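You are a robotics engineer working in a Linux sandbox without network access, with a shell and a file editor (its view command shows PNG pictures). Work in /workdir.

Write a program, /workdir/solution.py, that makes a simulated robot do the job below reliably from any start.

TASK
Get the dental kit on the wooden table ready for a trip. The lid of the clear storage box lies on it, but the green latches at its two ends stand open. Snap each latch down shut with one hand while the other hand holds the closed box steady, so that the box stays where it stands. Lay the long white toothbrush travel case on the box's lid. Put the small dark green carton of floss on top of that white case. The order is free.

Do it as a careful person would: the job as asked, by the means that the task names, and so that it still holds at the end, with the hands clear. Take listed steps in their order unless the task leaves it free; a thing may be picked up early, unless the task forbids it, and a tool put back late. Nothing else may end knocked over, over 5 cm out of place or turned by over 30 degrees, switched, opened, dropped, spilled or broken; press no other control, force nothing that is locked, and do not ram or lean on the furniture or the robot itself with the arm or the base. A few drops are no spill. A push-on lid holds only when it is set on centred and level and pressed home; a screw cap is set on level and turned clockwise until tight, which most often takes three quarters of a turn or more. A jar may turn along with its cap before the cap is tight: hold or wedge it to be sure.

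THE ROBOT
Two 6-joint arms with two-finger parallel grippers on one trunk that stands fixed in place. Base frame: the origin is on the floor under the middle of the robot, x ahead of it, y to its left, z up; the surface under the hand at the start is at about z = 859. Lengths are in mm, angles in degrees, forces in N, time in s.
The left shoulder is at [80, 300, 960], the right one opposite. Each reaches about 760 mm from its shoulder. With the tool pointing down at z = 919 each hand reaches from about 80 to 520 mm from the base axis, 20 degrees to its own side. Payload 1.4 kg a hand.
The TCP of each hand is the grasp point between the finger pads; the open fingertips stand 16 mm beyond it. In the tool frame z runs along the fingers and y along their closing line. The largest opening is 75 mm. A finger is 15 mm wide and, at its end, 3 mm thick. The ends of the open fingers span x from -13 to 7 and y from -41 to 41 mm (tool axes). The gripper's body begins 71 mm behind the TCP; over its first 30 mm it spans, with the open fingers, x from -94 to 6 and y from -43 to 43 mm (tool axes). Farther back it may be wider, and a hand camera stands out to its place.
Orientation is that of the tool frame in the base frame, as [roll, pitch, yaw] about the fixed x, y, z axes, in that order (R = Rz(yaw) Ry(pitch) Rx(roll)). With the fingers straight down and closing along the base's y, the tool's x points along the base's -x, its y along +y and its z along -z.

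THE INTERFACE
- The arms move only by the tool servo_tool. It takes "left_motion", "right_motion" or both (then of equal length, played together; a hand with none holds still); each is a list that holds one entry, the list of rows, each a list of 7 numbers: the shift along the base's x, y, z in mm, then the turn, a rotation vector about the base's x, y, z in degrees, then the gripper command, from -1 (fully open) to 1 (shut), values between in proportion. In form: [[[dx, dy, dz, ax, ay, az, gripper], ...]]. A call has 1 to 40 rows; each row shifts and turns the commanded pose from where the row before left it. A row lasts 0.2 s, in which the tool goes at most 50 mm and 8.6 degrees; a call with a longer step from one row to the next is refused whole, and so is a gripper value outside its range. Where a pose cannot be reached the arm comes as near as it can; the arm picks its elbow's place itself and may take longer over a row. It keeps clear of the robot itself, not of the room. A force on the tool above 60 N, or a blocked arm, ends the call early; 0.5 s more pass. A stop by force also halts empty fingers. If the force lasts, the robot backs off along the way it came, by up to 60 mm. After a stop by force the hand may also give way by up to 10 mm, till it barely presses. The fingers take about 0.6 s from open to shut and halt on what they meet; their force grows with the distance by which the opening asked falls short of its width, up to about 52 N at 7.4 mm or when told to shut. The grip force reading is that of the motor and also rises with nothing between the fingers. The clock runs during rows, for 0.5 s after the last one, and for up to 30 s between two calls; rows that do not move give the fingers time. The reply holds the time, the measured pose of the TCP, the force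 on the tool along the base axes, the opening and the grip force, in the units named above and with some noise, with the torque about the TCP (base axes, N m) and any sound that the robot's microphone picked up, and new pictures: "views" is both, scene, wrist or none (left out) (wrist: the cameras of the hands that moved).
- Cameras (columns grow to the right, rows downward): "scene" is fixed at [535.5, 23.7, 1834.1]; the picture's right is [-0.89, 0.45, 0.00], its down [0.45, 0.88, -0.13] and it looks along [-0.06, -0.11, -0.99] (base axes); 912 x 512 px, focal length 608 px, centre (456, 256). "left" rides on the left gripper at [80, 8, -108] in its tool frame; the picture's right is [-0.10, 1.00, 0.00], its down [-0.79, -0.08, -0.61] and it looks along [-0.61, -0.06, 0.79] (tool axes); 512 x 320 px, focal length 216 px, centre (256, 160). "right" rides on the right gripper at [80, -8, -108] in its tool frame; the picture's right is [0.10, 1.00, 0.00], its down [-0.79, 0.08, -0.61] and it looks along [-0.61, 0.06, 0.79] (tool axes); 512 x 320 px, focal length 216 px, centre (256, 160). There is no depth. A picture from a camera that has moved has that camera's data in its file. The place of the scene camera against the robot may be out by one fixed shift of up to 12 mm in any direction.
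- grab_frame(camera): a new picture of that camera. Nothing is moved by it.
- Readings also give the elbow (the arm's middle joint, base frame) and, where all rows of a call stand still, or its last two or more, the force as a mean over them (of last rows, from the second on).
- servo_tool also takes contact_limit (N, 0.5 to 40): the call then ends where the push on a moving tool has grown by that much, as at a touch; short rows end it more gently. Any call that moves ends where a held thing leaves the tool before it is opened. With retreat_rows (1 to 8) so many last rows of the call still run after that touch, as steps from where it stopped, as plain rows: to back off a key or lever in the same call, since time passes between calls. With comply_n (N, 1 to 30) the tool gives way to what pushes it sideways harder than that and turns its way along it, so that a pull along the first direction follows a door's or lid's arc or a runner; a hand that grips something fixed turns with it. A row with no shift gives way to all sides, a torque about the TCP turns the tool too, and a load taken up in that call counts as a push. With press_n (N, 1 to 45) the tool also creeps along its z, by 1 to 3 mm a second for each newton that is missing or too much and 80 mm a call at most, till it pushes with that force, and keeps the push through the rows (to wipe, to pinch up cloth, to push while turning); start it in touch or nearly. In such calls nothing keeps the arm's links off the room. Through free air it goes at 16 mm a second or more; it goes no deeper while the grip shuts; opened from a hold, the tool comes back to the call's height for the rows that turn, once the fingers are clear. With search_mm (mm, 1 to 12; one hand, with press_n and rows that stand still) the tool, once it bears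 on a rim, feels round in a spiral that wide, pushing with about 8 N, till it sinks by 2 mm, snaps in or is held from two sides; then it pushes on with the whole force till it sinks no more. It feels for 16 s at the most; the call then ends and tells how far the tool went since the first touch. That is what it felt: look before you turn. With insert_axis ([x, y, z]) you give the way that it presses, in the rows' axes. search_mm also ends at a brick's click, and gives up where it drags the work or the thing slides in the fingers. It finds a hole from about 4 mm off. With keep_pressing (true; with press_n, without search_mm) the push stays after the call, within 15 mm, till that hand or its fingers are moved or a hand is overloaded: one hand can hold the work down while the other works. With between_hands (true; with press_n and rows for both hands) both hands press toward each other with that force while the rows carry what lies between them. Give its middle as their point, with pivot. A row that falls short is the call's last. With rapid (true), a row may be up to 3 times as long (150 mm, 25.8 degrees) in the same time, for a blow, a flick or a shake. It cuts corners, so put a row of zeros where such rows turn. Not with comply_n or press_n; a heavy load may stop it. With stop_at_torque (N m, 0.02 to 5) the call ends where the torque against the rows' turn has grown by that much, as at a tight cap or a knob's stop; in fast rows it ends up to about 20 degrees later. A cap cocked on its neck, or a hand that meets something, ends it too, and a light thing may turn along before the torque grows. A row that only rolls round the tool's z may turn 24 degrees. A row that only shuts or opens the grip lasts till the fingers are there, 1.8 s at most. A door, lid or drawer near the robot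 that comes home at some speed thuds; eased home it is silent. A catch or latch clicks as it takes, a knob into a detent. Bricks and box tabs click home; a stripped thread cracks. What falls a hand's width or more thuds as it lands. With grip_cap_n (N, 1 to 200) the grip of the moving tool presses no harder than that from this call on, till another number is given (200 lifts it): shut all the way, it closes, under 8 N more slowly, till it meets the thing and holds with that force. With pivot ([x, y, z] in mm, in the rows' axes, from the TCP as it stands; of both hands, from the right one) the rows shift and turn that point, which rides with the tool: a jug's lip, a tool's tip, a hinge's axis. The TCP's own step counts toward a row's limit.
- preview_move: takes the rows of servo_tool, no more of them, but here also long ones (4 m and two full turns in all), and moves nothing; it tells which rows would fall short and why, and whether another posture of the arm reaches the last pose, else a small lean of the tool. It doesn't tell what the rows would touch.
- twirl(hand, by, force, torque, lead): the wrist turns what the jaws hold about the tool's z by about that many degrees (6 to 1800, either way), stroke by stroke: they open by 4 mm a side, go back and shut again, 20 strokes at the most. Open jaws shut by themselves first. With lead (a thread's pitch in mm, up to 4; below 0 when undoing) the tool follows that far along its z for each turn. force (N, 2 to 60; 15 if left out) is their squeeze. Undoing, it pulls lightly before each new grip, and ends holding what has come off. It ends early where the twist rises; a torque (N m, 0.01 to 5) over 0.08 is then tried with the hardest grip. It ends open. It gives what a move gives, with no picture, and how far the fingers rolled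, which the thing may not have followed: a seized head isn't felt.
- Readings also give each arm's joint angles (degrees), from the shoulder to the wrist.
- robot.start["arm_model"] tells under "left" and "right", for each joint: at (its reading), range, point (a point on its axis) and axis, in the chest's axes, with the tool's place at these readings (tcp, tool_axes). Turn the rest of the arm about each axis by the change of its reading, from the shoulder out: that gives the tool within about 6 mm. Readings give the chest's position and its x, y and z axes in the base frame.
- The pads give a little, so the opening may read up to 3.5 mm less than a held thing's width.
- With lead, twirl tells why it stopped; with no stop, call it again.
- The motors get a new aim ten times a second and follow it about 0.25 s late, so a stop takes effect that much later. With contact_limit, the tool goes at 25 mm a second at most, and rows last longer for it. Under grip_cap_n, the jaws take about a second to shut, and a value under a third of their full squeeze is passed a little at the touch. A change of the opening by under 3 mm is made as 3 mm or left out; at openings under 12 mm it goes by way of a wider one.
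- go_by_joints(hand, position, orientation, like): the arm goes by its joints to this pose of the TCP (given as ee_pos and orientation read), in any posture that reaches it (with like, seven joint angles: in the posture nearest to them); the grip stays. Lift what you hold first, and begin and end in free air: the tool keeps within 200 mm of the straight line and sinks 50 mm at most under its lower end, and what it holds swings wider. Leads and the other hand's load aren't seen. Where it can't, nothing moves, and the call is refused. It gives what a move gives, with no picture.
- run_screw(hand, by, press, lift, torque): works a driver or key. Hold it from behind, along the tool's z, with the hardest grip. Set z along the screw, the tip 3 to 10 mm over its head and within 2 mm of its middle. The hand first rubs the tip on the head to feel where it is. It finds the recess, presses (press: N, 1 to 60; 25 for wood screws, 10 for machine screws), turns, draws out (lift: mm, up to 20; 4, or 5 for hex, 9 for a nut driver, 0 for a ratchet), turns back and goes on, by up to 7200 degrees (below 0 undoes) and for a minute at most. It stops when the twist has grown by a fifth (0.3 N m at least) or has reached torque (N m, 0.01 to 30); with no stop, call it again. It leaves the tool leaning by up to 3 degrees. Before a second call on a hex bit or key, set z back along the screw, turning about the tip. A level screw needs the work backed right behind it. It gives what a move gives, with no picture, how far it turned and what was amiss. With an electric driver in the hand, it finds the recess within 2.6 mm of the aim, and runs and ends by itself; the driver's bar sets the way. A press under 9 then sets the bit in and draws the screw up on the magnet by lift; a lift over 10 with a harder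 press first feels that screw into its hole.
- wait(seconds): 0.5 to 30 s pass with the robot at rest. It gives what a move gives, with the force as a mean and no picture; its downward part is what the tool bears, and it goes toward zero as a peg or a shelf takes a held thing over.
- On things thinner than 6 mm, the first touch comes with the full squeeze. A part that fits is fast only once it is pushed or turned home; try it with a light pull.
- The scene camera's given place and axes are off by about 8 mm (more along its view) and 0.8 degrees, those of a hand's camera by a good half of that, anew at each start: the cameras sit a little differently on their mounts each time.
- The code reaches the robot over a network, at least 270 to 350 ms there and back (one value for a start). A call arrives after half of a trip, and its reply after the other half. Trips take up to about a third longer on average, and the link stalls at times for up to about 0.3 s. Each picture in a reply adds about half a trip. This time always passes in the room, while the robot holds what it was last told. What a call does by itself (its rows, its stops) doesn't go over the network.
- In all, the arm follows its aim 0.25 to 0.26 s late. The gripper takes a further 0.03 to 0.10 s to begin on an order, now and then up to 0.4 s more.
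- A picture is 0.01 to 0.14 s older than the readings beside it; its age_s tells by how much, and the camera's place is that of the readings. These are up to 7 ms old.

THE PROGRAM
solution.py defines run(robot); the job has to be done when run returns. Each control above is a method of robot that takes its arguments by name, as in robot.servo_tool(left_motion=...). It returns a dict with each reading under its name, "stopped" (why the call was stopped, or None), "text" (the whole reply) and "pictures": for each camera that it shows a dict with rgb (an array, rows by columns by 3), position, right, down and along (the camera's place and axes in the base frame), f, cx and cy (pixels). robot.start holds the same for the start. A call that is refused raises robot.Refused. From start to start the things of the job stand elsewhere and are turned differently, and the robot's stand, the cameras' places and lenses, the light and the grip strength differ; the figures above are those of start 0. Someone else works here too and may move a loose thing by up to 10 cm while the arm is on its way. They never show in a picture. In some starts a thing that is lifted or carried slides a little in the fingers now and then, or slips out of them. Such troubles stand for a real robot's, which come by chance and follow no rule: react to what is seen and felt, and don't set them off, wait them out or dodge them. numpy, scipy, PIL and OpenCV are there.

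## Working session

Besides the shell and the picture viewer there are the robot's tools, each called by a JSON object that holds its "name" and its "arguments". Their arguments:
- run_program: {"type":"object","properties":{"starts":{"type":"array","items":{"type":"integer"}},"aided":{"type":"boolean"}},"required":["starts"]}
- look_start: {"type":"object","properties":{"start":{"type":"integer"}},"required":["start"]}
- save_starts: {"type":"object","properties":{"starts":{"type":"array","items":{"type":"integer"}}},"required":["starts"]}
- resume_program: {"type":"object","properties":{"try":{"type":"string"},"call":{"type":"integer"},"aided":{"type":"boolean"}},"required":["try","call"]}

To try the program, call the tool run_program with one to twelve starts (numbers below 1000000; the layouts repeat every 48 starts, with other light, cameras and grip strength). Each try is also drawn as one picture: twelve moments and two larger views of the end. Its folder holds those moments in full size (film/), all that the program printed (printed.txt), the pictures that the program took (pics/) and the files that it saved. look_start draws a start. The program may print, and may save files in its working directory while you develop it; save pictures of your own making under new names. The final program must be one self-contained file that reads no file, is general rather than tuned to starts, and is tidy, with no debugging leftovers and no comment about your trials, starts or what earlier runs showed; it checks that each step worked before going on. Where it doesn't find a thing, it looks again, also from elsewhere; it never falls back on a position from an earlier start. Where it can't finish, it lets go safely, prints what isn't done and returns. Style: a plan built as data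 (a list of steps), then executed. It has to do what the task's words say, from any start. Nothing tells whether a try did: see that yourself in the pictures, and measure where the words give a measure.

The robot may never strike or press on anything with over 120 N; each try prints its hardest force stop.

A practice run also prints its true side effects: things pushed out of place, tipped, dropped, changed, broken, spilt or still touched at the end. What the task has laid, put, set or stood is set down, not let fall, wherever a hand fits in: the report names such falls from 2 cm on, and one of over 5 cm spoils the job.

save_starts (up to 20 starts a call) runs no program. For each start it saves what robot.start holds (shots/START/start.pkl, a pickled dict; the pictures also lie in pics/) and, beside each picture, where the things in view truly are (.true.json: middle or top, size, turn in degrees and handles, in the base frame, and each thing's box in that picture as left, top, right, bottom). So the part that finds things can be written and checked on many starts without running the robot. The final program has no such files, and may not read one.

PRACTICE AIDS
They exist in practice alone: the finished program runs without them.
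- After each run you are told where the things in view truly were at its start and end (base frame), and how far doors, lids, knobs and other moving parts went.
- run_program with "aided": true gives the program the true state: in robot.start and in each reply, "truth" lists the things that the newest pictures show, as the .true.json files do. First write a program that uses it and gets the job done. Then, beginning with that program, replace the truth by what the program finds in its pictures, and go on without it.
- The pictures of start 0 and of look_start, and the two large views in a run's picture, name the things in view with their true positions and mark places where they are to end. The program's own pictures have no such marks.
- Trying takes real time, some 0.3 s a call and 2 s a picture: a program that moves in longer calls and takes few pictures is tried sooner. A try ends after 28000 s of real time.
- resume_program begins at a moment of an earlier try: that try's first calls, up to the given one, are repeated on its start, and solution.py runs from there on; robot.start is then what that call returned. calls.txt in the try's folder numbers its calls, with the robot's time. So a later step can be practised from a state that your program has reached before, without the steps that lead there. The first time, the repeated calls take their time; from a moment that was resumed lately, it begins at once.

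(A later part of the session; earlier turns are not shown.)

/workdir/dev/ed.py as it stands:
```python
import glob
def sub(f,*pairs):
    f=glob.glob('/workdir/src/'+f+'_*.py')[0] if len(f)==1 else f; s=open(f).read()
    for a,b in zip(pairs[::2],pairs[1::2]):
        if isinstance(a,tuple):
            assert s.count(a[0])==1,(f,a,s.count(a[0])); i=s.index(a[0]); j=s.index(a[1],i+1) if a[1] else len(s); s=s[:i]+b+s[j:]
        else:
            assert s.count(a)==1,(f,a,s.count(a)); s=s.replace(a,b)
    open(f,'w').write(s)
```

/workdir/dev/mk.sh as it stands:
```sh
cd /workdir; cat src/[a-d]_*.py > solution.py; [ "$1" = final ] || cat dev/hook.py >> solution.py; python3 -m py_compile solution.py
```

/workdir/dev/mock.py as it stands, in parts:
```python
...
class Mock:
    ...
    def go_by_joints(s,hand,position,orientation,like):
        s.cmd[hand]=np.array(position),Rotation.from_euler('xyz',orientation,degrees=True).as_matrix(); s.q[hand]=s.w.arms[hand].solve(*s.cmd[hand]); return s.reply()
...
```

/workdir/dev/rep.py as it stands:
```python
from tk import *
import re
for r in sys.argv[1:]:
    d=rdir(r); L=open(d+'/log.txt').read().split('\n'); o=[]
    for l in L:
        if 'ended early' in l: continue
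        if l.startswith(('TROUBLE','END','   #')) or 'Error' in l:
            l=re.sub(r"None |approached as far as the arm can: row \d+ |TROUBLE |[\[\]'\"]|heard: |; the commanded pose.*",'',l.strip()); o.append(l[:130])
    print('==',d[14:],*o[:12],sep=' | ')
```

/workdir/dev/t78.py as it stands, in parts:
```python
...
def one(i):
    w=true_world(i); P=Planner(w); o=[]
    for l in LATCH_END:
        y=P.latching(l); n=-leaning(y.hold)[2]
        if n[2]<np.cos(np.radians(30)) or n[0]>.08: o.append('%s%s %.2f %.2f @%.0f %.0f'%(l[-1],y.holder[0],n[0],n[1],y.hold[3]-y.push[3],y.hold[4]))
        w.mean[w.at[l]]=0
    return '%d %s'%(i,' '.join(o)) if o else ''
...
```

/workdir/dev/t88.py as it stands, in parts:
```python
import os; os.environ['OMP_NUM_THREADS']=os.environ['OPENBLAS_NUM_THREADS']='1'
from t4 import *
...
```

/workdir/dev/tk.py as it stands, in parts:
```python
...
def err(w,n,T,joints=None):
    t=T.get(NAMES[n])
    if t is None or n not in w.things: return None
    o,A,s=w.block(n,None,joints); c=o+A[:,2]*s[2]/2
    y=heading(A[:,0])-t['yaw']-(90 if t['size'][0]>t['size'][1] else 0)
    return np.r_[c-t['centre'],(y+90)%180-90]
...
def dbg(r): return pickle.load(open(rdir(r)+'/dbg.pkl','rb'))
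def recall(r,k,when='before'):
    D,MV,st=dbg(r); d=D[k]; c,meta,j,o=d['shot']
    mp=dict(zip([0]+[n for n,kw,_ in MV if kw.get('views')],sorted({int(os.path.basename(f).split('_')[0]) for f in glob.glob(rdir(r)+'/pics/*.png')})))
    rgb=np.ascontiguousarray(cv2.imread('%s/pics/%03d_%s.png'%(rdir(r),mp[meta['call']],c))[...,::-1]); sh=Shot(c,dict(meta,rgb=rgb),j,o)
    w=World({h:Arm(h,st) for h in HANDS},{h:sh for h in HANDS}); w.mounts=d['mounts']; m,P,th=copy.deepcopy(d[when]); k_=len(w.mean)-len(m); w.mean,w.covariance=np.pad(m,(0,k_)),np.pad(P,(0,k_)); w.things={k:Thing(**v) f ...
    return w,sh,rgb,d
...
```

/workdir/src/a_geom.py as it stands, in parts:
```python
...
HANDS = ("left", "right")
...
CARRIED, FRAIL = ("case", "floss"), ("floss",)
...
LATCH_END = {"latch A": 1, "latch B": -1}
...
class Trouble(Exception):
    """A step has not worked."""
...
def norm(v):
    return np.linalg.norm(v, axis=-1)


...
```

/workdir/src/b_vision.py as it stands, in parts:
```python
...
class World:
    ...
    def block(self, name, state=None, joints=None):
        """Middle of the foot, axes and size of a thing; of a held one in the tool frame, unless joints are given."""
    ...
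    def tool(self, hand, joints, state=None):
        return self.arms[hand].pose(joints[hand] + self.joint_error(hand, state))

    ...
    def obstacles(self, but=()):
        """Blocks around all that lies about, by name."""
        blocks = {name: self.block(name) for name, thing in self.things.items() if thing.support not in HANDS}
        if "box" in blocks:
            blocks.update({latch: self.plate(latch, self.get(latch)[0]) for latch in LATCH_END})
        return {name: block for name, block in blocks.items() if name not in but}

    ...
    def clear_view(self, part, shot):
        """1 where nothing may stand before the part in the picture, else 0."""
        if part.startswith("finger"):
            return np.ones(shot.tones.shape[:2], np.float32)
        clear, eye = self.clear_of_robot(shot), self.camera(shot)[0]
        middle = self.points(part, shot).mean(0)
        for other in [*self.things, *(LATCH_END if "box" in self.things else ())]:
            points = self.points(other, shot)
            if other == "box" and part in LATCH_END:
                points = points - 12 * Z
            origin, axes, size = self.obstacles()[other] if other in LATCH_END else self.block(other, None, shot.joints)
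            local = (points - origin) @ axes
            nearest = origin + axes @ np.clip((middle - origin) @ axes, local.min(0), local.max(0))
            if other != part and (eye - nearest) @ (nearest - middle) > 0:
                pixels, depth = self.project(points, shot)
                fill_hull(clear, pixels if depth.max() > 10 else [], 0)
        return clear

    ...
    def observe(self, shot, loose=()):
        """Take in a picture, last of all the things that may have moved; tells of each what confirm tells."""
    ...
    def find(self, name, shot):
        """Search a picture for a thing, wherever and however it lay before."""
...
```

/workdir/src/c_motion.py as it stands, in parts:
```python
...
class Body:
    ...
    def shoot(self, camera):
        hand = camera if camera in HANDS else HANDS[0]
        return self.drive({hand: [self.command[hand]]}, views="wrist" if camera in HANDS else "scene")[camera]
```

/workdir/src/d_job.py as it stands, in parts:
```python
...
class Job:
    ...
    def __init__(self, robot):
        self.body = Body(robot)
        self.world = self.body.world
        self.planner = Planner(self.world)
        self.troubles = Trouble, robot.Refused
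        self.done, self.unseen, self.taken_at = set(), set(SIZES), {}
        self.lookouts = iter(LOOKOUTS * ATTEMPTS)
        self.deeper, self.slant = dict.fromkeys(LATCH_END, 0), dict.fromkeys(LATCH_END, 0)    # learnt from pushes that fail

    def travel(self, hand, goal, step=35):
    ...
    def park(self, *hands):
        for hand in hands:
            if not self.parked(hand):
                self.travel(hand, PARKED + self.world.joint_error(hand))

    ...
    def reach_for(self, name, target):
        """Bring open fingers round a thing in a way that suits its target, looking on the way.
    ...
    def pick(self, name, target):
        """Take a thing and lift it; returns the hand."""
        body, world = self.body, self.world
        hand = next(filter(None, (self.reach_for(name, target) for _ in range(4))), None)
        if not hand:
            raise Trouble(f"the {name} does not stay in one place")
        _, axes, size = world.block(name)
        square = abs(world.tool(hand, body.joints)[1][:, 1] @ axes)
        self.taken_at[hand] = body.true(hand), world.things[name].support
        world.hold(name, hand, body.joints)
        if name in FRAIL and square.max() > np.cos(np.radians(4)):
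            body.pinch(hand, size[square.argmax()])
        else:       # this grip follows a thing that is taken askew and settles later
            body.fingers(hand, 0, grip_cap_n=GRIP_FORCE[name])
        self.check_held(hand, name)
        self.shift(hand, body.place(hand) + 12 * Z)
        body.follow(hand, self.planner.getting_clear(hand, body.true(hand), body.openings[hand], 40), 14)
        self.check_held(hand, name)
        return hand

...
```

```bash
cd /workdir && for s in 174 194; do sed -n '/put (.case/,/release/p' runs/070_start$s/log.txt | grep -v -E 'plan|go ' | sed -E 's/(bo|lo|te|fl)[ !][0-9]+\/[0-9]+\/[0-9]+ //g' | cut -c1-200 | head -24; echo; done; cat dev/t8.py
```

```text
put ('case', 'box') #60 cpu 22
   fingers 75 75.0 0.1
   18 observe #65 right [['case']] [-2.5  1.8 -3.9] fi 100/85/0 ca!20/86/18 ca!2/80/1 ca!21/86/18 ca!14/86/16 ca!16/86/17 ca 60/92/1 ca!25/87/1 
   19 observe #68 right [['case']] [-0.1 -0.7  0.1] fi 99/85/0 ca 61/91/0 ca 61/92/0 ca 61/91/0 ca 61/92/0 ca 61/92/0 ca 72/92/1 ca!26/88/1 
   20 observe #71 right [['case']] [0.1 0.7 0.1] fi 100/85/0 ca!53/93/0 ca!53/93/0 ca!53/93/0 ca!54/93/0 ca!54/93/0 ca 73/94/1 ca!25/90/1 
   21 observe #74 right [['case']] [ 0.3 -0.   0.4] fi 100/85/0 ca!57/94/0 ca!57/94/0 ca!57/94/0 ca!56/94/0 ca!54/95/0 ca 74/96/1 ca!26/92/1 
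TROUBLE the case does not stay in one place #74
make_safe () #74 cpu 36
put ('case', 'box') #77 cpu 36
search ('case', 'box') #77 cpu 36
   22 observe #78 scene [{'floss', 'box', 'tester', 'lozenges', 'case'}]  ca 82/90/5 ca 100/97/3 
   23 observe #81 right [['case']] [ 0.1 -0.7  0. ] fi 100/86/0 ca 91/96/1 ca 91/96/0 ca!40/94/1 
   24 observe #83 right [['case']] [0.2 1.2 0.3] fi 100/88/0 ca 87/95/1 ca 91/94/1 ca!55/93/1 
   25 observe #85 right [['case']] [-1.  -1.8 -0.6] fi 82/83/0 ca 83/91/1 ca 82/91/1 ca!30/90/0 
   fingers 0 51.5 14.0
   width 51.5 14.0 #86
   width 51.5 13.9 #88
   26 observe #89 scene [['box']]  ca 100/53/1 
   width 51.0 14.6 #90
   27 observe #91 right [['case']] [0.7 0.8 0.4] ca 75/94/1 ca 79/95/1 
   28 observe #93 right [['case']] [-2.4  1.3 -4.3] ca 75/86/0 ca 76/87/0 
   width 51.0 15.2 #93
   width 51.0 14.4 #94
release ('right', 'case', 'box') #94 cpu 43

put ('case', 'box') #55 cpu 21
   fingers 75 74.5 0.0
   19 observe #60 right [['case']] [-1.  -0.4 -1.7] fi 97/88/0 ca!0/51/0 ca!0/51/0 ca!0/51/0 ca!0/51/0 ca!0/51/0 ca 68/88/2 ca!27/84/2 
   20 observe #63 right [['case']] [-1.5 -0.9 -1.5] fi 96/87/0 ca!55/91/1 ca!54/91/1 ca!55/91/1 ca!55/91/1 ca!54/91/1 ca 68/92/1 ca!32/89/2 
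   21 observe #66 right [['case']] [-0.1 -0.2  0.1] fi 96/87/0 ca 67/92/0 ca 67/92/0 ca 67/92/0 ca 67/92/0 ca 67/92/0 ca 72/94/0 ca 60/90/3 
   22 observe #69 right [['case']] [-0.6  1.5 -2.2] fi 96/87/0 ca 63/93/4 ca 63/93/4 ca 63/93/4 ca 63/93/4 ca 63/93/4 ca 70/91/1 ca!15/82/1 
   23 observe #73 right [['case']] [-0.2 -1.3  0.7] fi 88/87/0 ca 59/93/2 ca 59/93/2 ca 59/93/2 ca 59/93/2 ca 59/93/2 ca 66/94/0 ca 60/91/2 
TROUBLE the case does not stay in one place #73
make_safe () #73 cpu 37
put ('case', 'box') #76 cpu 37
search ('case', 'box') #76 cpu 37
   24 observe #77 scene [{'lozenges', 'floss', 'box', 'case', 'tester'}]  ca 69/75/2 ca 79/87/2 
   25 find #77 scene ['tester']  False
   26 observe #80 right [['case']] [0.2 0.2 0.2] fi 100/88/0 ca 59/95/2 ca 59/95/2 ca 59/95/2 ca 59/95/2 ca 61/94/2 ca 73/96/1 ca!57/93/1 
   27 observe #83 right [['case']] [ 0.3 -0.6  0.2] fi 98/87/0 ca 73/95/0 ca 92/91/1 ca 63/89/1 
   28 observe #86 right [['case']] [-0.3  0.5  0.1] fi 98/90/0 ca 84/78/0 ca 86/78/0 ca!54/69/1 
   29 observe #90 right [['case']] [-0.1 -0.1 -0.6] fi 96/90/0 ca 86/76/1 ca 84/78/0 ca!39/74/0 
   30 observe #93 right [['case']] [-0.2  1.3 -0.1] fi 88/88/0 ca 73/77/1 ca 76/78/0 ca!38/88/1 
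   fingers 0 55.9 10.2
   width 55.9 10.2 #94
   width 53.6 14.6 #96
   31 observe #97 scene [['box']]  ca 100/76/7 
   width 52.1 14.3 #98
   32 observe #99 right [['case']] [ 1.1 -2.1 -0.1] ca!36/56/1 ca!33/56/1 ca!33/56/1 ca!33/56/1 ca!40/56/1 ca!43/54/1 

from tk import *
D,MV,st=dbg(sys.argv[1])
for k in range(int(sys.argv[2]),min(int(sys.argv[3])+1,len(D))):
    w,sh,rgb,d=recall(sys.argv[1],k,'after')
    print(k,sh.camera,*['%s:%s%s'%(n[:2],w.things[n].support[0],err(w,n,d['truth'],sh.joints).round().astype(int)) for n in('box','case','floss') if n in w.things and NAMES[n] in d['truth']])
```

```bash
cd /workdir/dev && python3 t8.py 070:174 17 25; python3 t8.py 070:194 18 35; grep -n "def likely_shift" -A 10 ../src/b_vision.py; sed -n '595p;1007p' ../solution.py; sed -n 1,60p tk.py
```

```text
17 right bo:t[14  1  7  0] ca:t[ 9 -7  2 -1] fl:t[14 -3  2 -1]
18 right bo:t[13  0  7  0] ca:t[ 79 -44   2  -1] fl:t[14 -3  2 -1]
19 right bo:t[13  0  7  0] ca:t[ 66 -37   2  -2] fl:t[14 -3  2 -1]
20 right bo:t[13  0  7  0] ca:t[ 51 -30   2  -2] fl:t[14 -4  2 -1]
21 right bo:t[13  0  7  0] ca:t[ 37 -22   2  -1] fl:t[14 -4  2 -1]
22 scene bo:t[13  0  7 -1] ca:t[ 8 -6  2 -1] fl:t[14 -3  2 -1]
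23 right bo:t[12  0  7 -1] ca:t[ 8 -7  2 -1] fl:t[13 -4  2 -1]
24 right bo:t[12  0  7 -1] ca:t[ 8 -7  2 -1] fl:t[13 -4  2 -1]
25 right bo:t[13  0  6 -1] ca:t[ 8 -7  2 -1] fl:t[13 -4  1 -1]
18 right bo:t[15 -1  2 -1] ca:t[ 8 -1 -3 -1] fl:t[11  0 -3 -1]
19 right bo:t[15 -1  1  0] ca:t[ 90 -30  -4  -1] fl:t[11  0 -3 -1]
20 right bo:t[15 -1  1 -1] ca:t[ 75 -26  -4  -1] fl:t[11  0 -4 -1]
21 right bo:t[16 -1  1 -1] ca:t[ 74 -26  -4  -1] fl:t[11  0 -4 -1]
22 right bo:t[16 -2  0 -1] ca:t[ 61 -24  -5   0] fl:t[11 -1 -4 -1]
23 right bo:t[16 -2  0 -1] ca:t[ 52 -19  -5   0] fl:t[11 -1 -5 -1]
24 scene bo:t[15 -2  0  0] ca:t[25 -9 -5 -1] fl:t[11  0 -5 -1]
25 scene bo:t[15 -2  0  0] ca:t[25 -9 -5 -1] fl:t[11  0 -5 -1]
26 right bo:t[15 -2  0  0] ca:t[11 -6 -5  0] fl:t[11  0 -5 -1]
27 right bo:t[14 -2  0  0] ca:t[ 1 -3 -5  0] fl:t[11 -1 -5 -1]
28 right bo:t[14 -3  0  0] ca:t[ 1 -3 -5  0] fl:t[11 -1 -5 -1]
29 right bo:t[14 -3  0  0] ca:t[ 1 -3 -5  0] fl:t[11 -1 -5 -1]
30 right bo:t[14 -3  0  0] ca:t[ 2 -4 -5  0] fl:t[11 -1 -5 -1]
31 scene bo:t[14 -3  0  0] ca:r[ 6 -6  0 -1] fl:t[11  0 -5 -1]
32 right bo:t[14 -3  0  0] ca:r[14 -2  5 -2] fl:t[11  0 -5 -1]
33 right bo:t[14 -3  0  0] ca:r[13 -2  1 -3] fl:t[11  0 -5 -1]
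34 scene bo:t[15 -4  0  0] ca:b[ 7  1 -6 -1] fl:t[12 -1 -5 -1]
35 scene bo:t[15 -4  0  0] ca:b[ 7  1 -6 -1] fl:t[12 -1 -5 -1]
278:    def likely_shift(self, part, colour, shot, clear, states):
279-        """The shift in the picture that lays the part on its colour, within what the belief allows."""
280-        pixels = self.project(self.points(part, shot, states), shot, states)[0]
281-        middle = np.clip(pixels[0].mean(0), 0, np.array(clear.shape[::-1]) - 1).round()
282-        moves = (pixels[1:] - pixels[0]).mean(1) / 1e-3
283-        precision = np.linalg.inv(moves.T @ moves + 2 * np.eye(2))
284-        score = match((2 * shot.likeness[colour] - 1) * clear, [pixels[0] - middle], 5)
285-        shifts = np.dstack(np.meshgrid(*map(np.arange, clear.shape[::-1]))) - middle
286-        far = ((shifts @ precision) * shifts).sum(-1)
287-        return shifts.reshape(-1, 2)[np.argmax(score - 0.012 * far - (far > 25))]
288-
        """Good fits, each after its merit, for a thing that has shifted a little or, seen from near, lies on another face."""
            reply = self.robot.go_by_joints(hand=hand, position=tcp.tolist(), like=np.insert(self.command[hand], 2, 0).tolist(),
import sys,pickle,json,time,glob,os
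for _f in sorted(glob.glob('/workdir/src/[a-d]_*.py')): exec(compile(open(_f).read(),_f,'exec'))
np.set_printoptions(suppress=True,precision=1,linewidth=200)
NAMES={'box':'clear storage box','case':'toothbrush travel case','floss':'mint floss pack','lozenges':'throat lozenges pack','tester':'battery tester'}
def shots_of(rep,last=None):
    r=rep if 'left_ee_pos' in rep else last
    j={h:np.delete(np.array(r[h+'_joint angles'],float),2) for h in HANDS}; o={h:r[h+'_gripper_width'] for h in HANDS}
    return {c:Shot(c,p,j,o) for c,p in rep.get('pictures',{}).items()}
def truth(rep):
    t=rep['truth']
    if isinstance(t,dict): t=t.get('things',t)
    return {x['name']:x for x in t}
def start_truth(i):
    T={}
    for c in('left','right','scene'): T.update({x['name']:x for x in json.load(open(f'/workdir/shots/{i}/pics/000_{c}.true.json'))['things']})
    return T
def err(w,n,T,joints=None):
    t=T.get(NAMES[n])
    if t is None or n not in w.things: return None
    o,A,s=w.block(n,None,joints); c=o+A[:,2]*s[2]/2
    y=heading(A[:,0])-t['yaw']-(90 if t['size'][0]>t['size'][1] else 0)
    return np.r_[c-t['centre'],(y+90)%180-90]
def draw(w,shot,rgb,k=1):
    im=rgb.copy(); cl=w.clear_of_robot(shot); im[...,2]=np.where(cl>0,im[...,2],np.minimum(im[...,2].astype(int)+50,255))
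    im=cv2.resize(im,None,fx=k,fy=k,interpolation=cv2.INTER_CUBIC if k>1 else cv2.INTER_AREA)
    for p in [n for n in w.things if n!='box']+(list(LATCH_END) if 'box' in w.things else [])+(['finger A','finger B'] if shot.camera in HANDS else []):
        px,d=w.project(w.points(p,shot),shot)
        if d.min()<10: continue
        q=(np.clip((px+.5)*k-.5,-3000,3000)*16).astype(np.int32); f=p.startswith('fi')
        cv2.polylines(im,[q if f else cv2.convexHull(q)],not f,(255,0,255),1,cv2.LINE_AA,4)
    return im
def sheet(tiles,cols,out='/workdir/dev/z.png'):
    h=max(t.shape[0] for t in tiles); wd=max(t.shape[1] for t in tiles)
    M=np.zeros((h*((len(tiles)+cols-1)//cols),wd*cols,3),np.uint8)
    for k,t in enumerate(tiles): M[k//cols*h:k//cols*h+t.shape[0],k%cols*wd:k%cols*wd+t.shape[1]]=t
    cv2.imwrite(out,M[...,::-1])
def label(im,s):
    im=np.ascontiguousarray(im); cv2.putText(im,str(s),(4,14),0,.45,(0,0,0),3); cv2.putText(im,str(s),(4,14),0,.45,(255,255,0),1); return im
def load(i):
    s=pickle.load(open(f'/workdir/shots/{i}/start.pkl','rb')); sh=shots_of(s)
    return s,sh,World({h:Arm(h,s) for h in HANDS},sh)
import functools,copy
def rdir(r): return r if os.path.isdir(r) else sorted(glob.glob('/workdir/runs/'+(r.replace(':','_start') if ':' in r else '*_start'+r)))[-1]
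@functools.lru_cache(4)
def dbg(r): return pickle.load(open(rdir(r)+'/dbg.pkl','rb'))
def recall(r,k,when='before'):
    D,MV,st=dbg(r); d=D[k]; c,meta,j,o=d['shot']
    mp=dict(zip([0]+[n for n,kw,_ in MV if kw.get('views')],sorted({int(os.path.basename(f).split('_')[0]) for f in glob.glob(rdir(r)+'/pics/*.png')})))
    rgb=np.ascontiguousarray(cv2.imread('%s/pics/%03d_%s.png'%(rdir(r),mp[meta['call']],c))[...,::-1]); sh=Shot(c,dict(meta,rgb=rgb),j,o)
    w=World({h:Arm(h,st) for h in HANDS},{h:sh for h in HANDS}); w.mounts=d['mounts']; m,P,th=copy.deepcopy(d[when]); k_=len(w.mean)-len(m); w.mean,w.covariance=np.pad(m,(0,k_)),np.pad(P,(0,k_)); w.things={k:Thing(**v) for k,v in th.items()}
    return w,sh,rgb,d
def dots(w,sh,im,names,k):
    for n in names:
        if n not in w.things: continue
        for p in (LATCH_END if n=='box' else [n]):
            _,pl,nm=w.outline(p,sh,w.mean); fo,va,iv=w.edges(pl,nm,4,n,sh,w.clear_view(p,sh))
            for a,b,v,i in zip(pl,fo,va,iv):
                if i: cv2.circle(im,tuple(((b if v else a)*k+k/2).astype(int).tolist()),2,(0,80,255) if v else (255,0,0),-1)
    return im
```

```bash
cd /workdir/dev && nproc && cat > t110.py <<'E'
import os; os.environ['OMP_NUM_THREADS']=os.environ['OPENBLAS_NUM_THREADS']='1'
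from tk import *
from multiprocessing import Pool
cv2.setNumThreads(1)
def job(r):
    out=[]
    try: D,MV,st=dbg(r)
    except Exception: return out
    for k,d in enumerate(D):
        if d['kind']!='observe' or d['shot'][0] not in HANDS or not d['args'] or list(d['args'][0]) not in(['case'],['floss']): continue
        n=list(d['args'][0])[0]
        if n not in d['before'][2] or d['before'][2][n]['support'] in HANDS or k<14: continue
        w,sh,rgb,d=recall(r,k)
        dist=norm(w.tool(sh.camera,sh.joints)[0]-w.block(n)[0])
        if dist<70: continue
        p0=w.block(n)[0]; seen=w.observe(sh,[n])[n]; p1=w.block(n)[0]; e1=err(w,n,d['truth'])
        t=time.process_time(); f=w.find(n,sh); t=time.process_time()-t; p2=w.block(n)[0]; e2=err(w,n,d['truth'])
        out.append((r[14:],k,n,seen,f,norm(p1-p0),norm(p2-p1),e1,e2,t))
    return out
R=sorted(glob.glob('/workdir/runs/06[0-39]_start*')+glob.glob('/workdir/runs/070_start*'))
with Pool(4) as p: O=sum(p.map(job,R,1),[])
pickle.dump(O,open('t110.pkl','wb'))
for n in CARRIED:
    o=[x for x in O if x[2]==n]; print(n,len(o),'found',sum(x[4] for x in o),'seen',sum(x[3] is True for x in o),'time',np.mean([x[-1] for x in o]),'moved by find',np.percentile([x[6] for x in o if x[3]],[50,90,97]))
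for x in O:
    if x[3] and (x[6]>7 or x[5]>8): print(*x[:5],'%.0f %.0f'%x[5:7],x[7].round(),x[8].round())
E
timeout 560 python3 t110.py
```

```text
2
case 73 found 52 seen 67 time 0.7689874963561638 moved by find [ 0.6 19.7 44.8]
floss 62 found 45 seen 61 time 1.169797118935484 moved by find [0.3 0.9 2.7]
063_start146 20 case True True 20 22 [ 64. -24.  -3.  -1.] [ 44. -16.  -3.  -0.]
063_start146 21 case True True 18 48 [ 47. -18.  -3.  -1.] [ 2. -2. -3. -1.]
063_start146 22 case True True 11 35 [ 37. -14.  -4.  -1.] [ 4. -3. -4. -0.]
063_start157 20 case True True 1 18 [ 4.  4. -2.  0.] [21. -1. -2.  0.]
063_start160 52 case True True 0 13 [-5. -2.  4.  1.] [ 2.  9.  3. -0.]
063_start160 70 floss True True 5 7 [-4. -4.  2. -1.] [ 0.  2.  2. -2.]
063_start160 71 floss True False 9 0 [-3.  5.  2. -3.] [-3.  5.  2. -3.]
063_start161 18 case True True 9 6 [-21.  -4.   2.  -1.] [-17.  -1.   1.  -1.]
069_start166 18 case True True 0 18 [0. 2. 1. 0.] [18.  6.  1.  0.]
069_start170 44 floss True True 1 64 [-2.  3.  3.  1.] [ 38.  39. -30.  -0.]
069_start173 18 case True True 13 7 [-14. -12.   2.  -2.] [-8. -9.  2. -1.]
070_start174 18 case True True 19 32 [ 79. -44.   2.  -1.] [ 51. -29.   2.  -1.]
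070_start174 19 case True True 15 17 [ 66. -37.   2.  -2.] [ 51. -29.   2.  -1.]
070_start174 20 case True True 16 49 [ 51. -30.   2.  -2.] [ 8. -6.  2. -1.]
070_start174 21 case True True 16 32 [ 37. -22.   2.  -1.] [ 9. -7.  2. -1.]
070_start178 19 case True False 45 0 [-19.  -2.   1.  -0.] [-19.  -2.   1.  -0.]
070_start178 20 case True False 18 0 [-2.  3.  1. -0.] [-2.  3.  1. -0.]
070_start194 19 case True True 24 4 [ 90. -30.  -4.  -1.] [ 86. -29.  -4.  -1.]
070_start194 20 case True True 16 12 [ 75. -26.  -4.  -1.] [ 63. -22.  -4.  -0.]
070_start194 21 case True True 1 18 [ 74. -26.  -4.  -1.] [ 56. -19.  -5.   0.]
070_start194 23 case True True 10 45 [ 52. -19.  -5.  -0.] [10. -5. -5.  0.]
070_start194 26 case True True 14 10 [11. -6. -5.  0.] [ 2. -3. -6.  0.]
070_start194 27 case True True 11 1 [ 1. -3. -5.  0.] [ 1. -3. -6.  0.]
```

```bash
cd /workdir/dev && python3 - <<'E'
from ed import sub
sub('d','''        hand = next(filter(None, (self.reach_for(name, target) for _ in range(4))), None)
        if not hand:
            raise Trouble(f"the {name} does not stay in one place")
''','''        for count in range(5):
            hand = self.reach_for(name, target)
            if hand:
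                break
            if name == "case" and not count:    # a hand's camera may not have its ends in view
                self.park(*HANDS)
                world.find(name, body.shoot("scene"))
        else:
            raise Trouble(f"the {name} does not stay in one place")
''','''        self.deeper, self.slant = dict.fromkeys(LATCH_END, 0), dict.fromkeys(LATCH_END, 0)    # learnt from pushes that fail
''','''        # How the push and the hold are changed after a latch has failed to shut.
        self.deeper, self.slant = dict.fromkeys(LATCH_END, 0), dict.fromkeys(LATCH_END, 0)
''')
sub('b','origin, axes, size = self.obstacles()[other] if other in LATCH_END','origin, axes, _ = self.obstacles()[other] if other in LATCH_END',
'''"""Good fits, each after its merit, for a thing that has shifted a little or, seen from near, lies on another face."""''',
'''"""Good fits, each after its merit, for a thing that has shifted a little or,
        seen from near, lies on another face."""''')
sub('c','''        try:
            reply = self.robot.go_by_joints(hand=hand, position=tcp.tolist(), like=np.insert(self.command[hand], 2, 0).tolist(),
                                            orientation=Rotation.from_matrix(axes).as_euler("xyz", degrees=True).tolist())
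''','''        angles = Rotation.from_matrix(axes).as_euler("xyz", degrees=True)
        try:
            reply = self.robot.go_by_joints(hand=hand, position=tcp.tolist(), orientation=angles.tolist(),
                                            like=np.insert(self.command[hand], 2, 0).tolist())
''')
E
cd .. && sh dev/mk.sh
```

```text
(no output)
```

{"name": "run_program", "arguments": {"starts": [174,178,194,146], "aided": true}}

```text
start 174: the program ran to its end; ended at 309 s after 118 calls; force stops 0; side effects: none; picture: runs/071_start174/film.png
truly, at the start (base frame, mm): clear storage box middle [490.0, 71.0, 900.0], turned -129.0 degrees; clear box front latch middle [382.0, 163.0, 947.0], turned to 90.0 degrees (shut 0.0, open 90.0); clear box back latch middle [603.0, -13.0, 947.0], turned to 90.0 degrees (shut 0.0, open 90.0); toothbrush travel case middle [601.0, -187.0, 881.0], turned -117.0 degrees; clear box lid middle [490.0, 71.0, 940.0], turned -129.0 degrees; mint floss pack middle [507.0, 263.0, 874.0], turned 146.0 degrees; whitening strips box middle [426.0, 103.0, 884.0], turned -129.0 degrees; toothbrush middle [518.0, 87.0, 907.0], turned -129.0 degrees; floss picks box middle [521.0, 46.0, 884.0], turned -129.0 degrees; guest towel middle [618.0, -470.0, 865.0], its own corners [[367.0, -303.0, 865.0], [350.0, -594.0, 868.0], [851.0, -628.0, 865.0], [868.0, -337.0, 866.0]], 100% lying open; throat lozenges pack middle [698.0, 266.0, 886.0], turned 178.0 degrees; battery tester button middle [762.0, -189.0, 885.0], slid to -0.0 (shut 0.0, open 2.0); cotton scarf middle [659.0, 578.0, 865.0], its own corners [[415.0, 842.0, 865.0], [402.0, 346.0, 867.0], [901.0, 319.0, 865.0], [914.0, 815.0, 866.0]], 100%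 lying open; battery tester middle [779.0, -177.0, 876.0], turned -100.0 degrees; rechargeable battery middle [766.0, 131.0, 875.0], turned -96.0 degrees; rechargeable battery middle [765.0, 100.0, 875.0], turned -92.0 degrees
truly, at the end (base frame, mm): clear storage box middle [492.0, 71.0, 900.0], turned -129.0 degrees; clear box front latch middle [391.0, 159.0, 928.0], turned to -0.0 degrees (shut 0.0, open 90.0); clear box back latch middle [598.0, -9.0, 928.0], turned to -0.0 degrees (shut 0.0, open 90.0); toothbrush travel case middle [487.0, 71.0, 963.0], turned -97.0 degrees; clear box lid middle [492.0, 71.0, 940.0], turned -129.0 degrees; mint floss pack middle [486.0, 71.0, 989.0], turned 168.0 degrees; whitening strips box middle [428.0, 103.0, 884.0], turned -129.0 degrees; guest towel middle [618.0, -470.0, 865.0], its own corners [[367.0, -303.0, 865.0], [350.0, -594.0, 868.0], [851.0, -628.0, 865.0], [868.0, -337.0, 866.0]], 100% lying open; toothbrush middle [520.0, 87.0, 907.0], turned -129.0 degrees
truly, parts that move: clear box front latch turns from 0 (shut) to 90 (open) degrees: 90 at the start, 0 to 90 on the way, -0 at the end; clear box back latch turns from 0 (shut) to 90 (open) degrees: 90 at the start, -0 to 90 on the way, -0 at the end; battery tester button slides from 0 (shut) to 2 (open) mm: -0 at the start, -0 to -0 on the way, -0 at the end

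start 178: the program ran to its end; ended at 283 s after 112 calls; force stops 0; side effects: none; picture: runs/071_start178/film.png
truly, at the start (base frame, mm): clear storage box middle [554.0, 22.0, 892.0], turned -176.0 degrees; clear box front latch middle [547.0, 164.0, 939.0], turned to 90.0 degrees (shut 0.0, open 90.0); clear box back latch middle [570.0, -119.0, 939.0], turned to 90.0 degrees (shut 0.0, open 90.0); toothbrush travel case middle [576.0, -184.0, 873.0], turned -74.0 degrees; clear box lid middle [554.0, 22.0, 932.0], turned -176.0 degrees; mint floss pack middle [461.0, 262.0, 866.0], turned 70.0 degrees; throat lozenges pack middle [643.0, 281.0, 877.0], turned -173.0 degrees; whitening strips box middle [533.0, 91.0, 876.0], turned -176.0 degrees; floss picks box middle [557.0, -18.0, 876.0], turned -176.0 degrees; toothbrush middle [584.0, 13.0, 899.0], turned -176.0 degrees; guest towel middle [771.0, -389.0, 857.0], its own corners [[497.0, -265.0, 857.0], [526.0, -555.0, 860.0], [1026.0, -508.0, 857.0], [997.0, -218.0, 858.0]], 100% lying open; rechargeable battery middle [821.0, 228.0, 867.0], turned -87.0 degrees; cotton scarf middle [643.0, 652.0, 857.0], its own corners [[360.0, 873.0, 857.0], [427.0, 381.0, 859.0], [923.0, 435.0, 857.0], [856.0, 927.0, 858.0]], 100% lying open; rechargeable battery middle [825.0, 197.0, 867.0], turned -83.0 degrees
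truly, at the end (base frame, mm): clear storage box middle [554.0, 22.0, 892.0], turned -176.0 degrees; clear box front latch middle [549.0, 155.0, 920.0], turned to -0.0 degrees (shut 0.0, open 90.0); clear box back latch middle [569.0, -110.0, 920.0], turned to -0.0 degrees (shut 0.0, open 90.0); toothbrush travel case middle [549.0, 22.0, 955.0], turned -19.0 degrees; clear box lid middle [554.0, 22.0, 932.0], turned -176.0 degrees; mint floss pack middle [547.0, 23.0, 981.0], turned -69.0 degrees; throat lozenges pack middle [643.0, 281.0, 877.0], turned -173.0 degrees; whitening strips box middle [534.0, 91.0, 876.0], turned -176.0 degrees
truly, parts that move: clear box front latch turns from 0 (shut) to 90 (open) degrees: 90 at the start, -0 to 90 on the way, -0 at the end; clear box back latch turns from 0 (shut) to 90 (open) degrees: 90 at the start, -0 to 90 on the way, -0 at the end; battery tester button slides from 0 (shut) to 2 (open) mm: -0 at the start, -0 to -0 on the way, -0 at the end

start 194: the program ran to its end; ended at 284 s after 110 calls; force stops 0; side effects: none; picture: runs/071_start194/film.png
truly, at the start (base frame, mm): clear storage box middle [549.0, 41.0, 905.0], turned 175.0 degrees; clear box front latch middle [565.0, 182.0, 952.0], turned to 90.0 degrees (shut 0.0, open 90.0); clear box back latch middle [542.0, -100.0, 952.0], turned to 90.0 degrees (shut 0.0, open 90.0); toothbrush travel case middle [627.0, -166.0, 887.0], turned -108.0 degrees; clear box lid middle [549.0, 41.0, 946.0], turned 175.0 degrees; mint floss pack middle [486.0, 274.0, 879.0], turned 0.0 degrees; whitening strips box middle [540.0, 112.0, 889.0], turned 175.0 degrees; throat lozenges pack middle [648.0, 264.0, 891.0],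 turned 179.0 degrees; toothbrush middle [578.0, 27.0, 912.0], turned 175.0 degrees; floss picks box middle [546.0, 1.0, 889.0], turned 175.0 degrees; guest towel middle [632.0, -474.0, 870.0], its own corners [[378.0, -313.0, 871.0], [367.0, -604.0, 873.0], [868.0, -627.0, 871.0], [879.0, -335.0, 871.0]], 100% lying open; cotton scarf middle [649.0, 575.0, 870.0], its own corners [[399.0, 833.0, 871.0], [397.0, 336.0, 871.0], [897.0, 321.0, 871.0], [898.0, 818.0, 871.0]], 100% lying open; rechargeable battery middle [767.0, 130.0, 881.0], turned -95.0 degrees; rechargeable battery middle [766.0, 99.0, 881.0], turned -91.0 degrees; rechargeable battery middle [765.0, 68.0, 881.0], turned -87.0 degrees; battery dish middle [765.0, 52.0, 879.0], turned -91.0 degrees
truly, at the end (base frame, mm): clear storage box middle [550.0, 41.0, 905.0], turned 175.0 degrees; clear box front latch middle [565.0, 173.0, 933.0], turned to -0.0 degrees (shut 0.0, open 90.0); clear box back latch middle [544.0, -92.0, 933.0], turned to -0.0 degrees (shut 0.0, open 90.0); toothbrush travel case middle [537.0, 35.0, 968.0], turned -47.0 degrees; clear box lid middle [550.0, 41.0, 946.0], turned 175.0 degrees; mint floss pack middle [534.0, 36.0, 994.0], turned 8.0 degrees; guest towel middle [632.0, -474.0, 870.0], its own corners [[378.0, -313.0, 871.0], [367.0, -604.0, 873.0], [868.0, -627.0, 871.0], [879.0, -335.0, 871.0]], 100% lying open; whitening strips box middle [540.0, 112.0, 889.0], turned 175.0 degrees; throat lozenges pack middle [648.0, 264.0, 891.0], turned 179.0 degrees
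truly, parts that move: clear box front latch turns from 0 (shut) to 90 (open) degrees: 90 at the start, -0 to 90 on the way, -0 at the end; clear box back latch turns from 0 (shut) to 90 (open) degrees: 90 at the start, -0 to 90 on the way, -0 at the end; battery tester button slides from 0 (shut) to 2 (open) mm: -0 at the start, -0 to -0 on the way, -0 at the end

start 146: the program ran to its end; ended at 324 s after 123 calls; force stops 0; side effects: none; picture: runs/071_start146/film.png
truly, at the start (base frame, mm): clear storage box middle [549.0, 41.0, 905.0], turned 175.0 degrees; clear box front latch middle [565.0, 182.0, 952.0], turned to 90.0 degrees (shut 0.0, open 90.0); clear box back latch middle [542.0, -100.0, 952.0], turned to 90.0 degrees (shut 0.0, open 90.0); toothbrush travel case middle [627.0, -166.0, 887.0], turned -108.0 degrees; clear box lid middle [549.0, 41.0, 946.0], turned 175.0 degrees; mint floss pack middle [486.0, 274.0, 879.0], turned 0.0 degrees; whitening strips box middle [540.0, 112.0, 889.0], turned 175.0 degrees; throat lozenges pack middle [648.0, 264.0, 891.0], turned 179.0 degrees; toothbrush middle [578.0, 27.0, 912.0], turned 175.0 degrees; floss picks box middle [546.0, 1.0, 889.0], turned 175.0 degrees; guest towel middle [632.0, -474.0, 870.0], its own corners [[378.0, -313.0, 871.0], [367.0, -604.0, 873.0], [868.0, -627.0, 871.0], [879.0, -335.0, 871.0]], 100% lying open; cotton scarf middle [649.0, 575.0, 870.0], its own corners [[399.0, 833.0, 871.0], [397.0, 337.0, 872.0], [897.0, 321.0, 871.0], [898.0, 818.0, 871.0]], 100% lying open; rechargeable battery middle [767.0, 130.0, 881.0], turned -95.0 degrees; rechargeable battery middle [766.0, 99.0, 881.0], turned -91.0 degrees; rechargeable battery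 middle [765.0, 68.0, 881.0], turned -87.0 degrees; battery dish middle [765.0, 52.0, 879.0], turned -91.0 degrees
truly, at the end (base frame, mm): clear storage box middle [550.0, 41.0, 905.0], turned 175.0 degrees; clear box front latch middle [566.0, 173.0, 933.0], turned to -0.0 degrees (shut 0.0, open 90.0); clear box back latch middle [544.0, -92.0, 933.0], turned to -0.0 degrees (shut 0.0, open 90.0); toothbrush travel case middle [541.0, 31.0, 968.0], turned -42.0 degrees; clear box lid middle [550.0, 41.0, 946.0], turned 175.0 degrees; mint floss pack middle [538.0, 31.0, 994.0], turned 10.0 degrees; guest towel middle [632.0, -474.0, 870.0], its own corners [[378.0, -313.0, 871.0], [367.0, -604.0, 873.0], [868.0, -627.0, 871.0], [879.0, -335.0, 871.0]], 100% lying open; whitening strips box middle [541.0, 112.0, 889.0], turned 175.0 degrees; throat lozenges pack middle [648.0, 264.0, 891.0], turned 179.0 degrees
truly, parts that move: clear box front latch turns from 0 (shut) to 90 (open) degrees: 90 at the start, -0 to 90 on the way, -0 at the end; clear box back latch turns from 0 (shut) to 90 (open) degrees: 90 at the start, -0 to 90 on the way, -0 at the end; battery tester button slides from 0 (shut) to 2 (open) mm: -0 at the start, -0 to -0 on the way, -0 at the end
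```

```bash
cd /workdir/dev && python3 rep.py 071:174 071:178 071:194 071:146; python3 t8.py 071:174 17 21; python3 t8.py 071:194 18 22;  cat ../runs/071_*/printed.txt; cd ..; sh dev/mk.sh final; tail -12 solution.py; grep -c -E 'truth|pickle|dev hook' solution.py
```

```text
== | 071_start174 | #33 click | #55 click | END #118 cpu 64
== | 071_start178 | #32 click | #52 click | END #112 cpu 49
== | 071_start194 | #31 click | #51 click | END #110 cpu 50
== | 071_start146 | #31 click | #51 click | the floss is not seen where it was #84 | #106 stopped in row 3 (left hand): the held thing left the tool | END #123 cpu 76
17 right bo:t[14  1  6  0] ca:t[ 12 -10   1  -1] fl:t[14 -3  0 -1]
18 right bo:t[13  0  6 -1] ca:t[10 -9  1 -1] fl:t[14 -3  1 -1]
19 right bo:t[13  0  6 -1] ca:t[10 -9  1 -2] fl:t[14 -3  0 -1]
20 right bo:t[13  0  5 -1] ca:t[10 -9  1 -2] fl:t[14 -3  0 -1]
21 scene bo:t[13  1  5  0] ca:r[ 9 -9  1  0] fl:t[14 -3  0 -1]
18 right bo:t[14  0  2 -1] ca:t[ 7  0 -3 -1] fl:t[10  2 -3 -1]
19 right bo:t[14  0  2  0] ca:t[ 6 -2 -4 -1] fl:t[10  1 -3 -1]
20 right bo:t[14  0  1  0] ca:t[ 6 -2 -4 -1] fl:t[10  1 -4 -1]
21 right bo:t[14  0  1  0] ca:t[ 5 -2 -4 -1] fl:t[10  0 -4 -1]
22 scene bo:t[12 -1  1  0] ca:r[ 6 -1 -2 -3] fl:t[10  0 -4 -1]
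        return last


def run(robot):
    job = Job(robot)
    for _ in range(PASSES):
        troubles = {entry["goal"]: job.attempt(getattr(job, entry["step"]), *entry.get("args", ())) for entry in PLAN}
        if not any(troubles.values()):
            return
    for goal, trouble in troubles.items():
        if trouble:
            print(f"Not done: {goal} ({trouble})")
0
```

```bash
cd /workdir/dev && grep -l "scene \['case'\]" ../runs/071_*/log.txt; grep -c "find .* scene \['case'\]" ../runs/071_*/log.txt; sed -n '/#106 stopped/,$p' ../runs/071_start146/log.txt | grep -v -E 'observe|find' | cut -c1-110 | head -14; python3 - <<'E'
from tk import *
for r,k in(('070:174',22),('070:194',24)):
    w,sh,rgb,d=recall(r,k); print(err(w,'case',d['truth']),w.find('case',sh),err(w,'case',d['truth']))
E
sed -n 1,200p mock.py | grep -n -i -E "event|move|argv" | head -12
```

```text
../runs/071_start146/log.txt
../runs/071_start174/log.txt
../runs/071_start178/log.txt
../runs/071_start194/log.txt
../runs/071_start146/log.txt:1
../runs/071_start174/log.txt:1
../runs/071_start178/log.txt:1
../runs/071_start194/log.txt:1
   #106 stopped in row 3 (left hand): the held thing left the tool; the commanded pose is now the measured one
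   fingers 29.1 29.0 3.7
   width 29.0 3.7 #108
   go left #109 err [-1.   0.4 -1.6] F [ 3.9  0.6 -0.7]
   go left #110 err [ 0.4 -0.8 -0. ] F [ 0.1  0.9 -2.1]
   width 29.0 3.9 #110
   width 29.0 3.9 #112
   go left #115 err [-0.3  1.1 -1.5] F [-8.1  5.9 -4.3]
   width 29.0 3.3 #116
   go left #117 err [-0.2 -0.4 -1. ] F [10.3 -7.6  4.2]
   width 29.4 3.5 #117
release ('left', 'floss', 'case') #117 cpu 74
   fingers 51.4 51.4 0.0
   go left #119 err [0.4 0.5 1. ] F [-0.7 -0.4 -2.5]
[ 36.9 -21.8   2.4  -0.9] True [ 7.8 -6.2  2.  -0.9]
[ 52.1 -19.2  -4.8  -0. ] True [ 6.7 -3.7 -5.2 -0.6]
1:"""mock.py START[:events] ...   events: m(ove) s(lip out) b(locked) n(o click at first) d(eaf) t(ipped)"""
36:    def event(s,e,p):
37:        if e in s.ev and s.rng.random()<p: s.ev.remove(e); return True
54:                if held and norm(row[:3])>9 and s.event('s',.15):
56:                    if s.event('t',1): w.mean[w.at[held][[6,8]]]=w.mean[w.at[held][[8,6]]]
58:                if norm(row[:3])>9 and s.event('b',.01): s.cmd[h]=arm.pose(s.q[h]+1); print('  block',[k for k in fr if k in('put','shut_latch','survey','press')],held); return s.reply(stopped='blocked')
67:                    elif w.things[n].support=='table' and 60<norm(p-o)<130 and s.event('m',.3): s.settle(n,*s.free_spot(n,o,70)); print('  move',n,w.block(n)[0]-o)
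73:for a in sys.argv[1:]:
```

```bash
cd /workdir/dev && timeout 560 python3 mock.py 1:mm 3:mm 5:mms 2>&1 | cut -c1-160 | tail -24
```

```text
== 1:mm
  move case [ 16.2 -51.    0. ]
  move case [-13.3  13.1   0. ]
Traceback (most recent call last):
  File "/workdir/dev/mock.py", line 76, in <module>
    print(' ',[float(w.get(l)[0]) for l in LATCH_END],*[(w.things[n].support,((w.block(n)[0]-w.block(b)[0])@w.block(b)[1])[:2].round()) for n,b in(('case','box'
                                                                                                                                                                
FileNotFoundError: [Errno 2] No such file or directory: 'log.txt'
```

```bash
cd /workdir && sh dev/mk.sh && cd dev && timeout 560 python3 mock.py 1:mm 3:mm 5:mms 2>&1 | cut -c1-200 | tail -24; cd .. && sh dev/mk.sh final && grep -c -E 'truth|pickle|dev hook' solution.py
```

```text
== 1:mm
  move case [ 16.2 -51.    0. ]
  move case [-13.3  13.1   0. ]
  | [0.0, 0.0] | ('box', array([32., 15.])) | ('case', array([1., 4.])) |  | t242 cpu51 | the case is not seen where it was #62
== 3:mm
  move case [-55.6   6.6   0. ]
  | [0.0, 0.0] | ('box', array([4., 6.])) | ('case', array([-0.,  0.])) |  | t223 cpu56
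== 5:mms
  move case [-24.4  -4.    0. ]
  slip case table
  move case [-0.1  8.4  0. ]
  | [0.0, 0.0] | ('box', array([ 3., -4.])) | ('case', array([-0., -3.])) | {('r', 'case', 'follow')} | t261 cpu55 | the case is not squarely between the fingers #72
0
```

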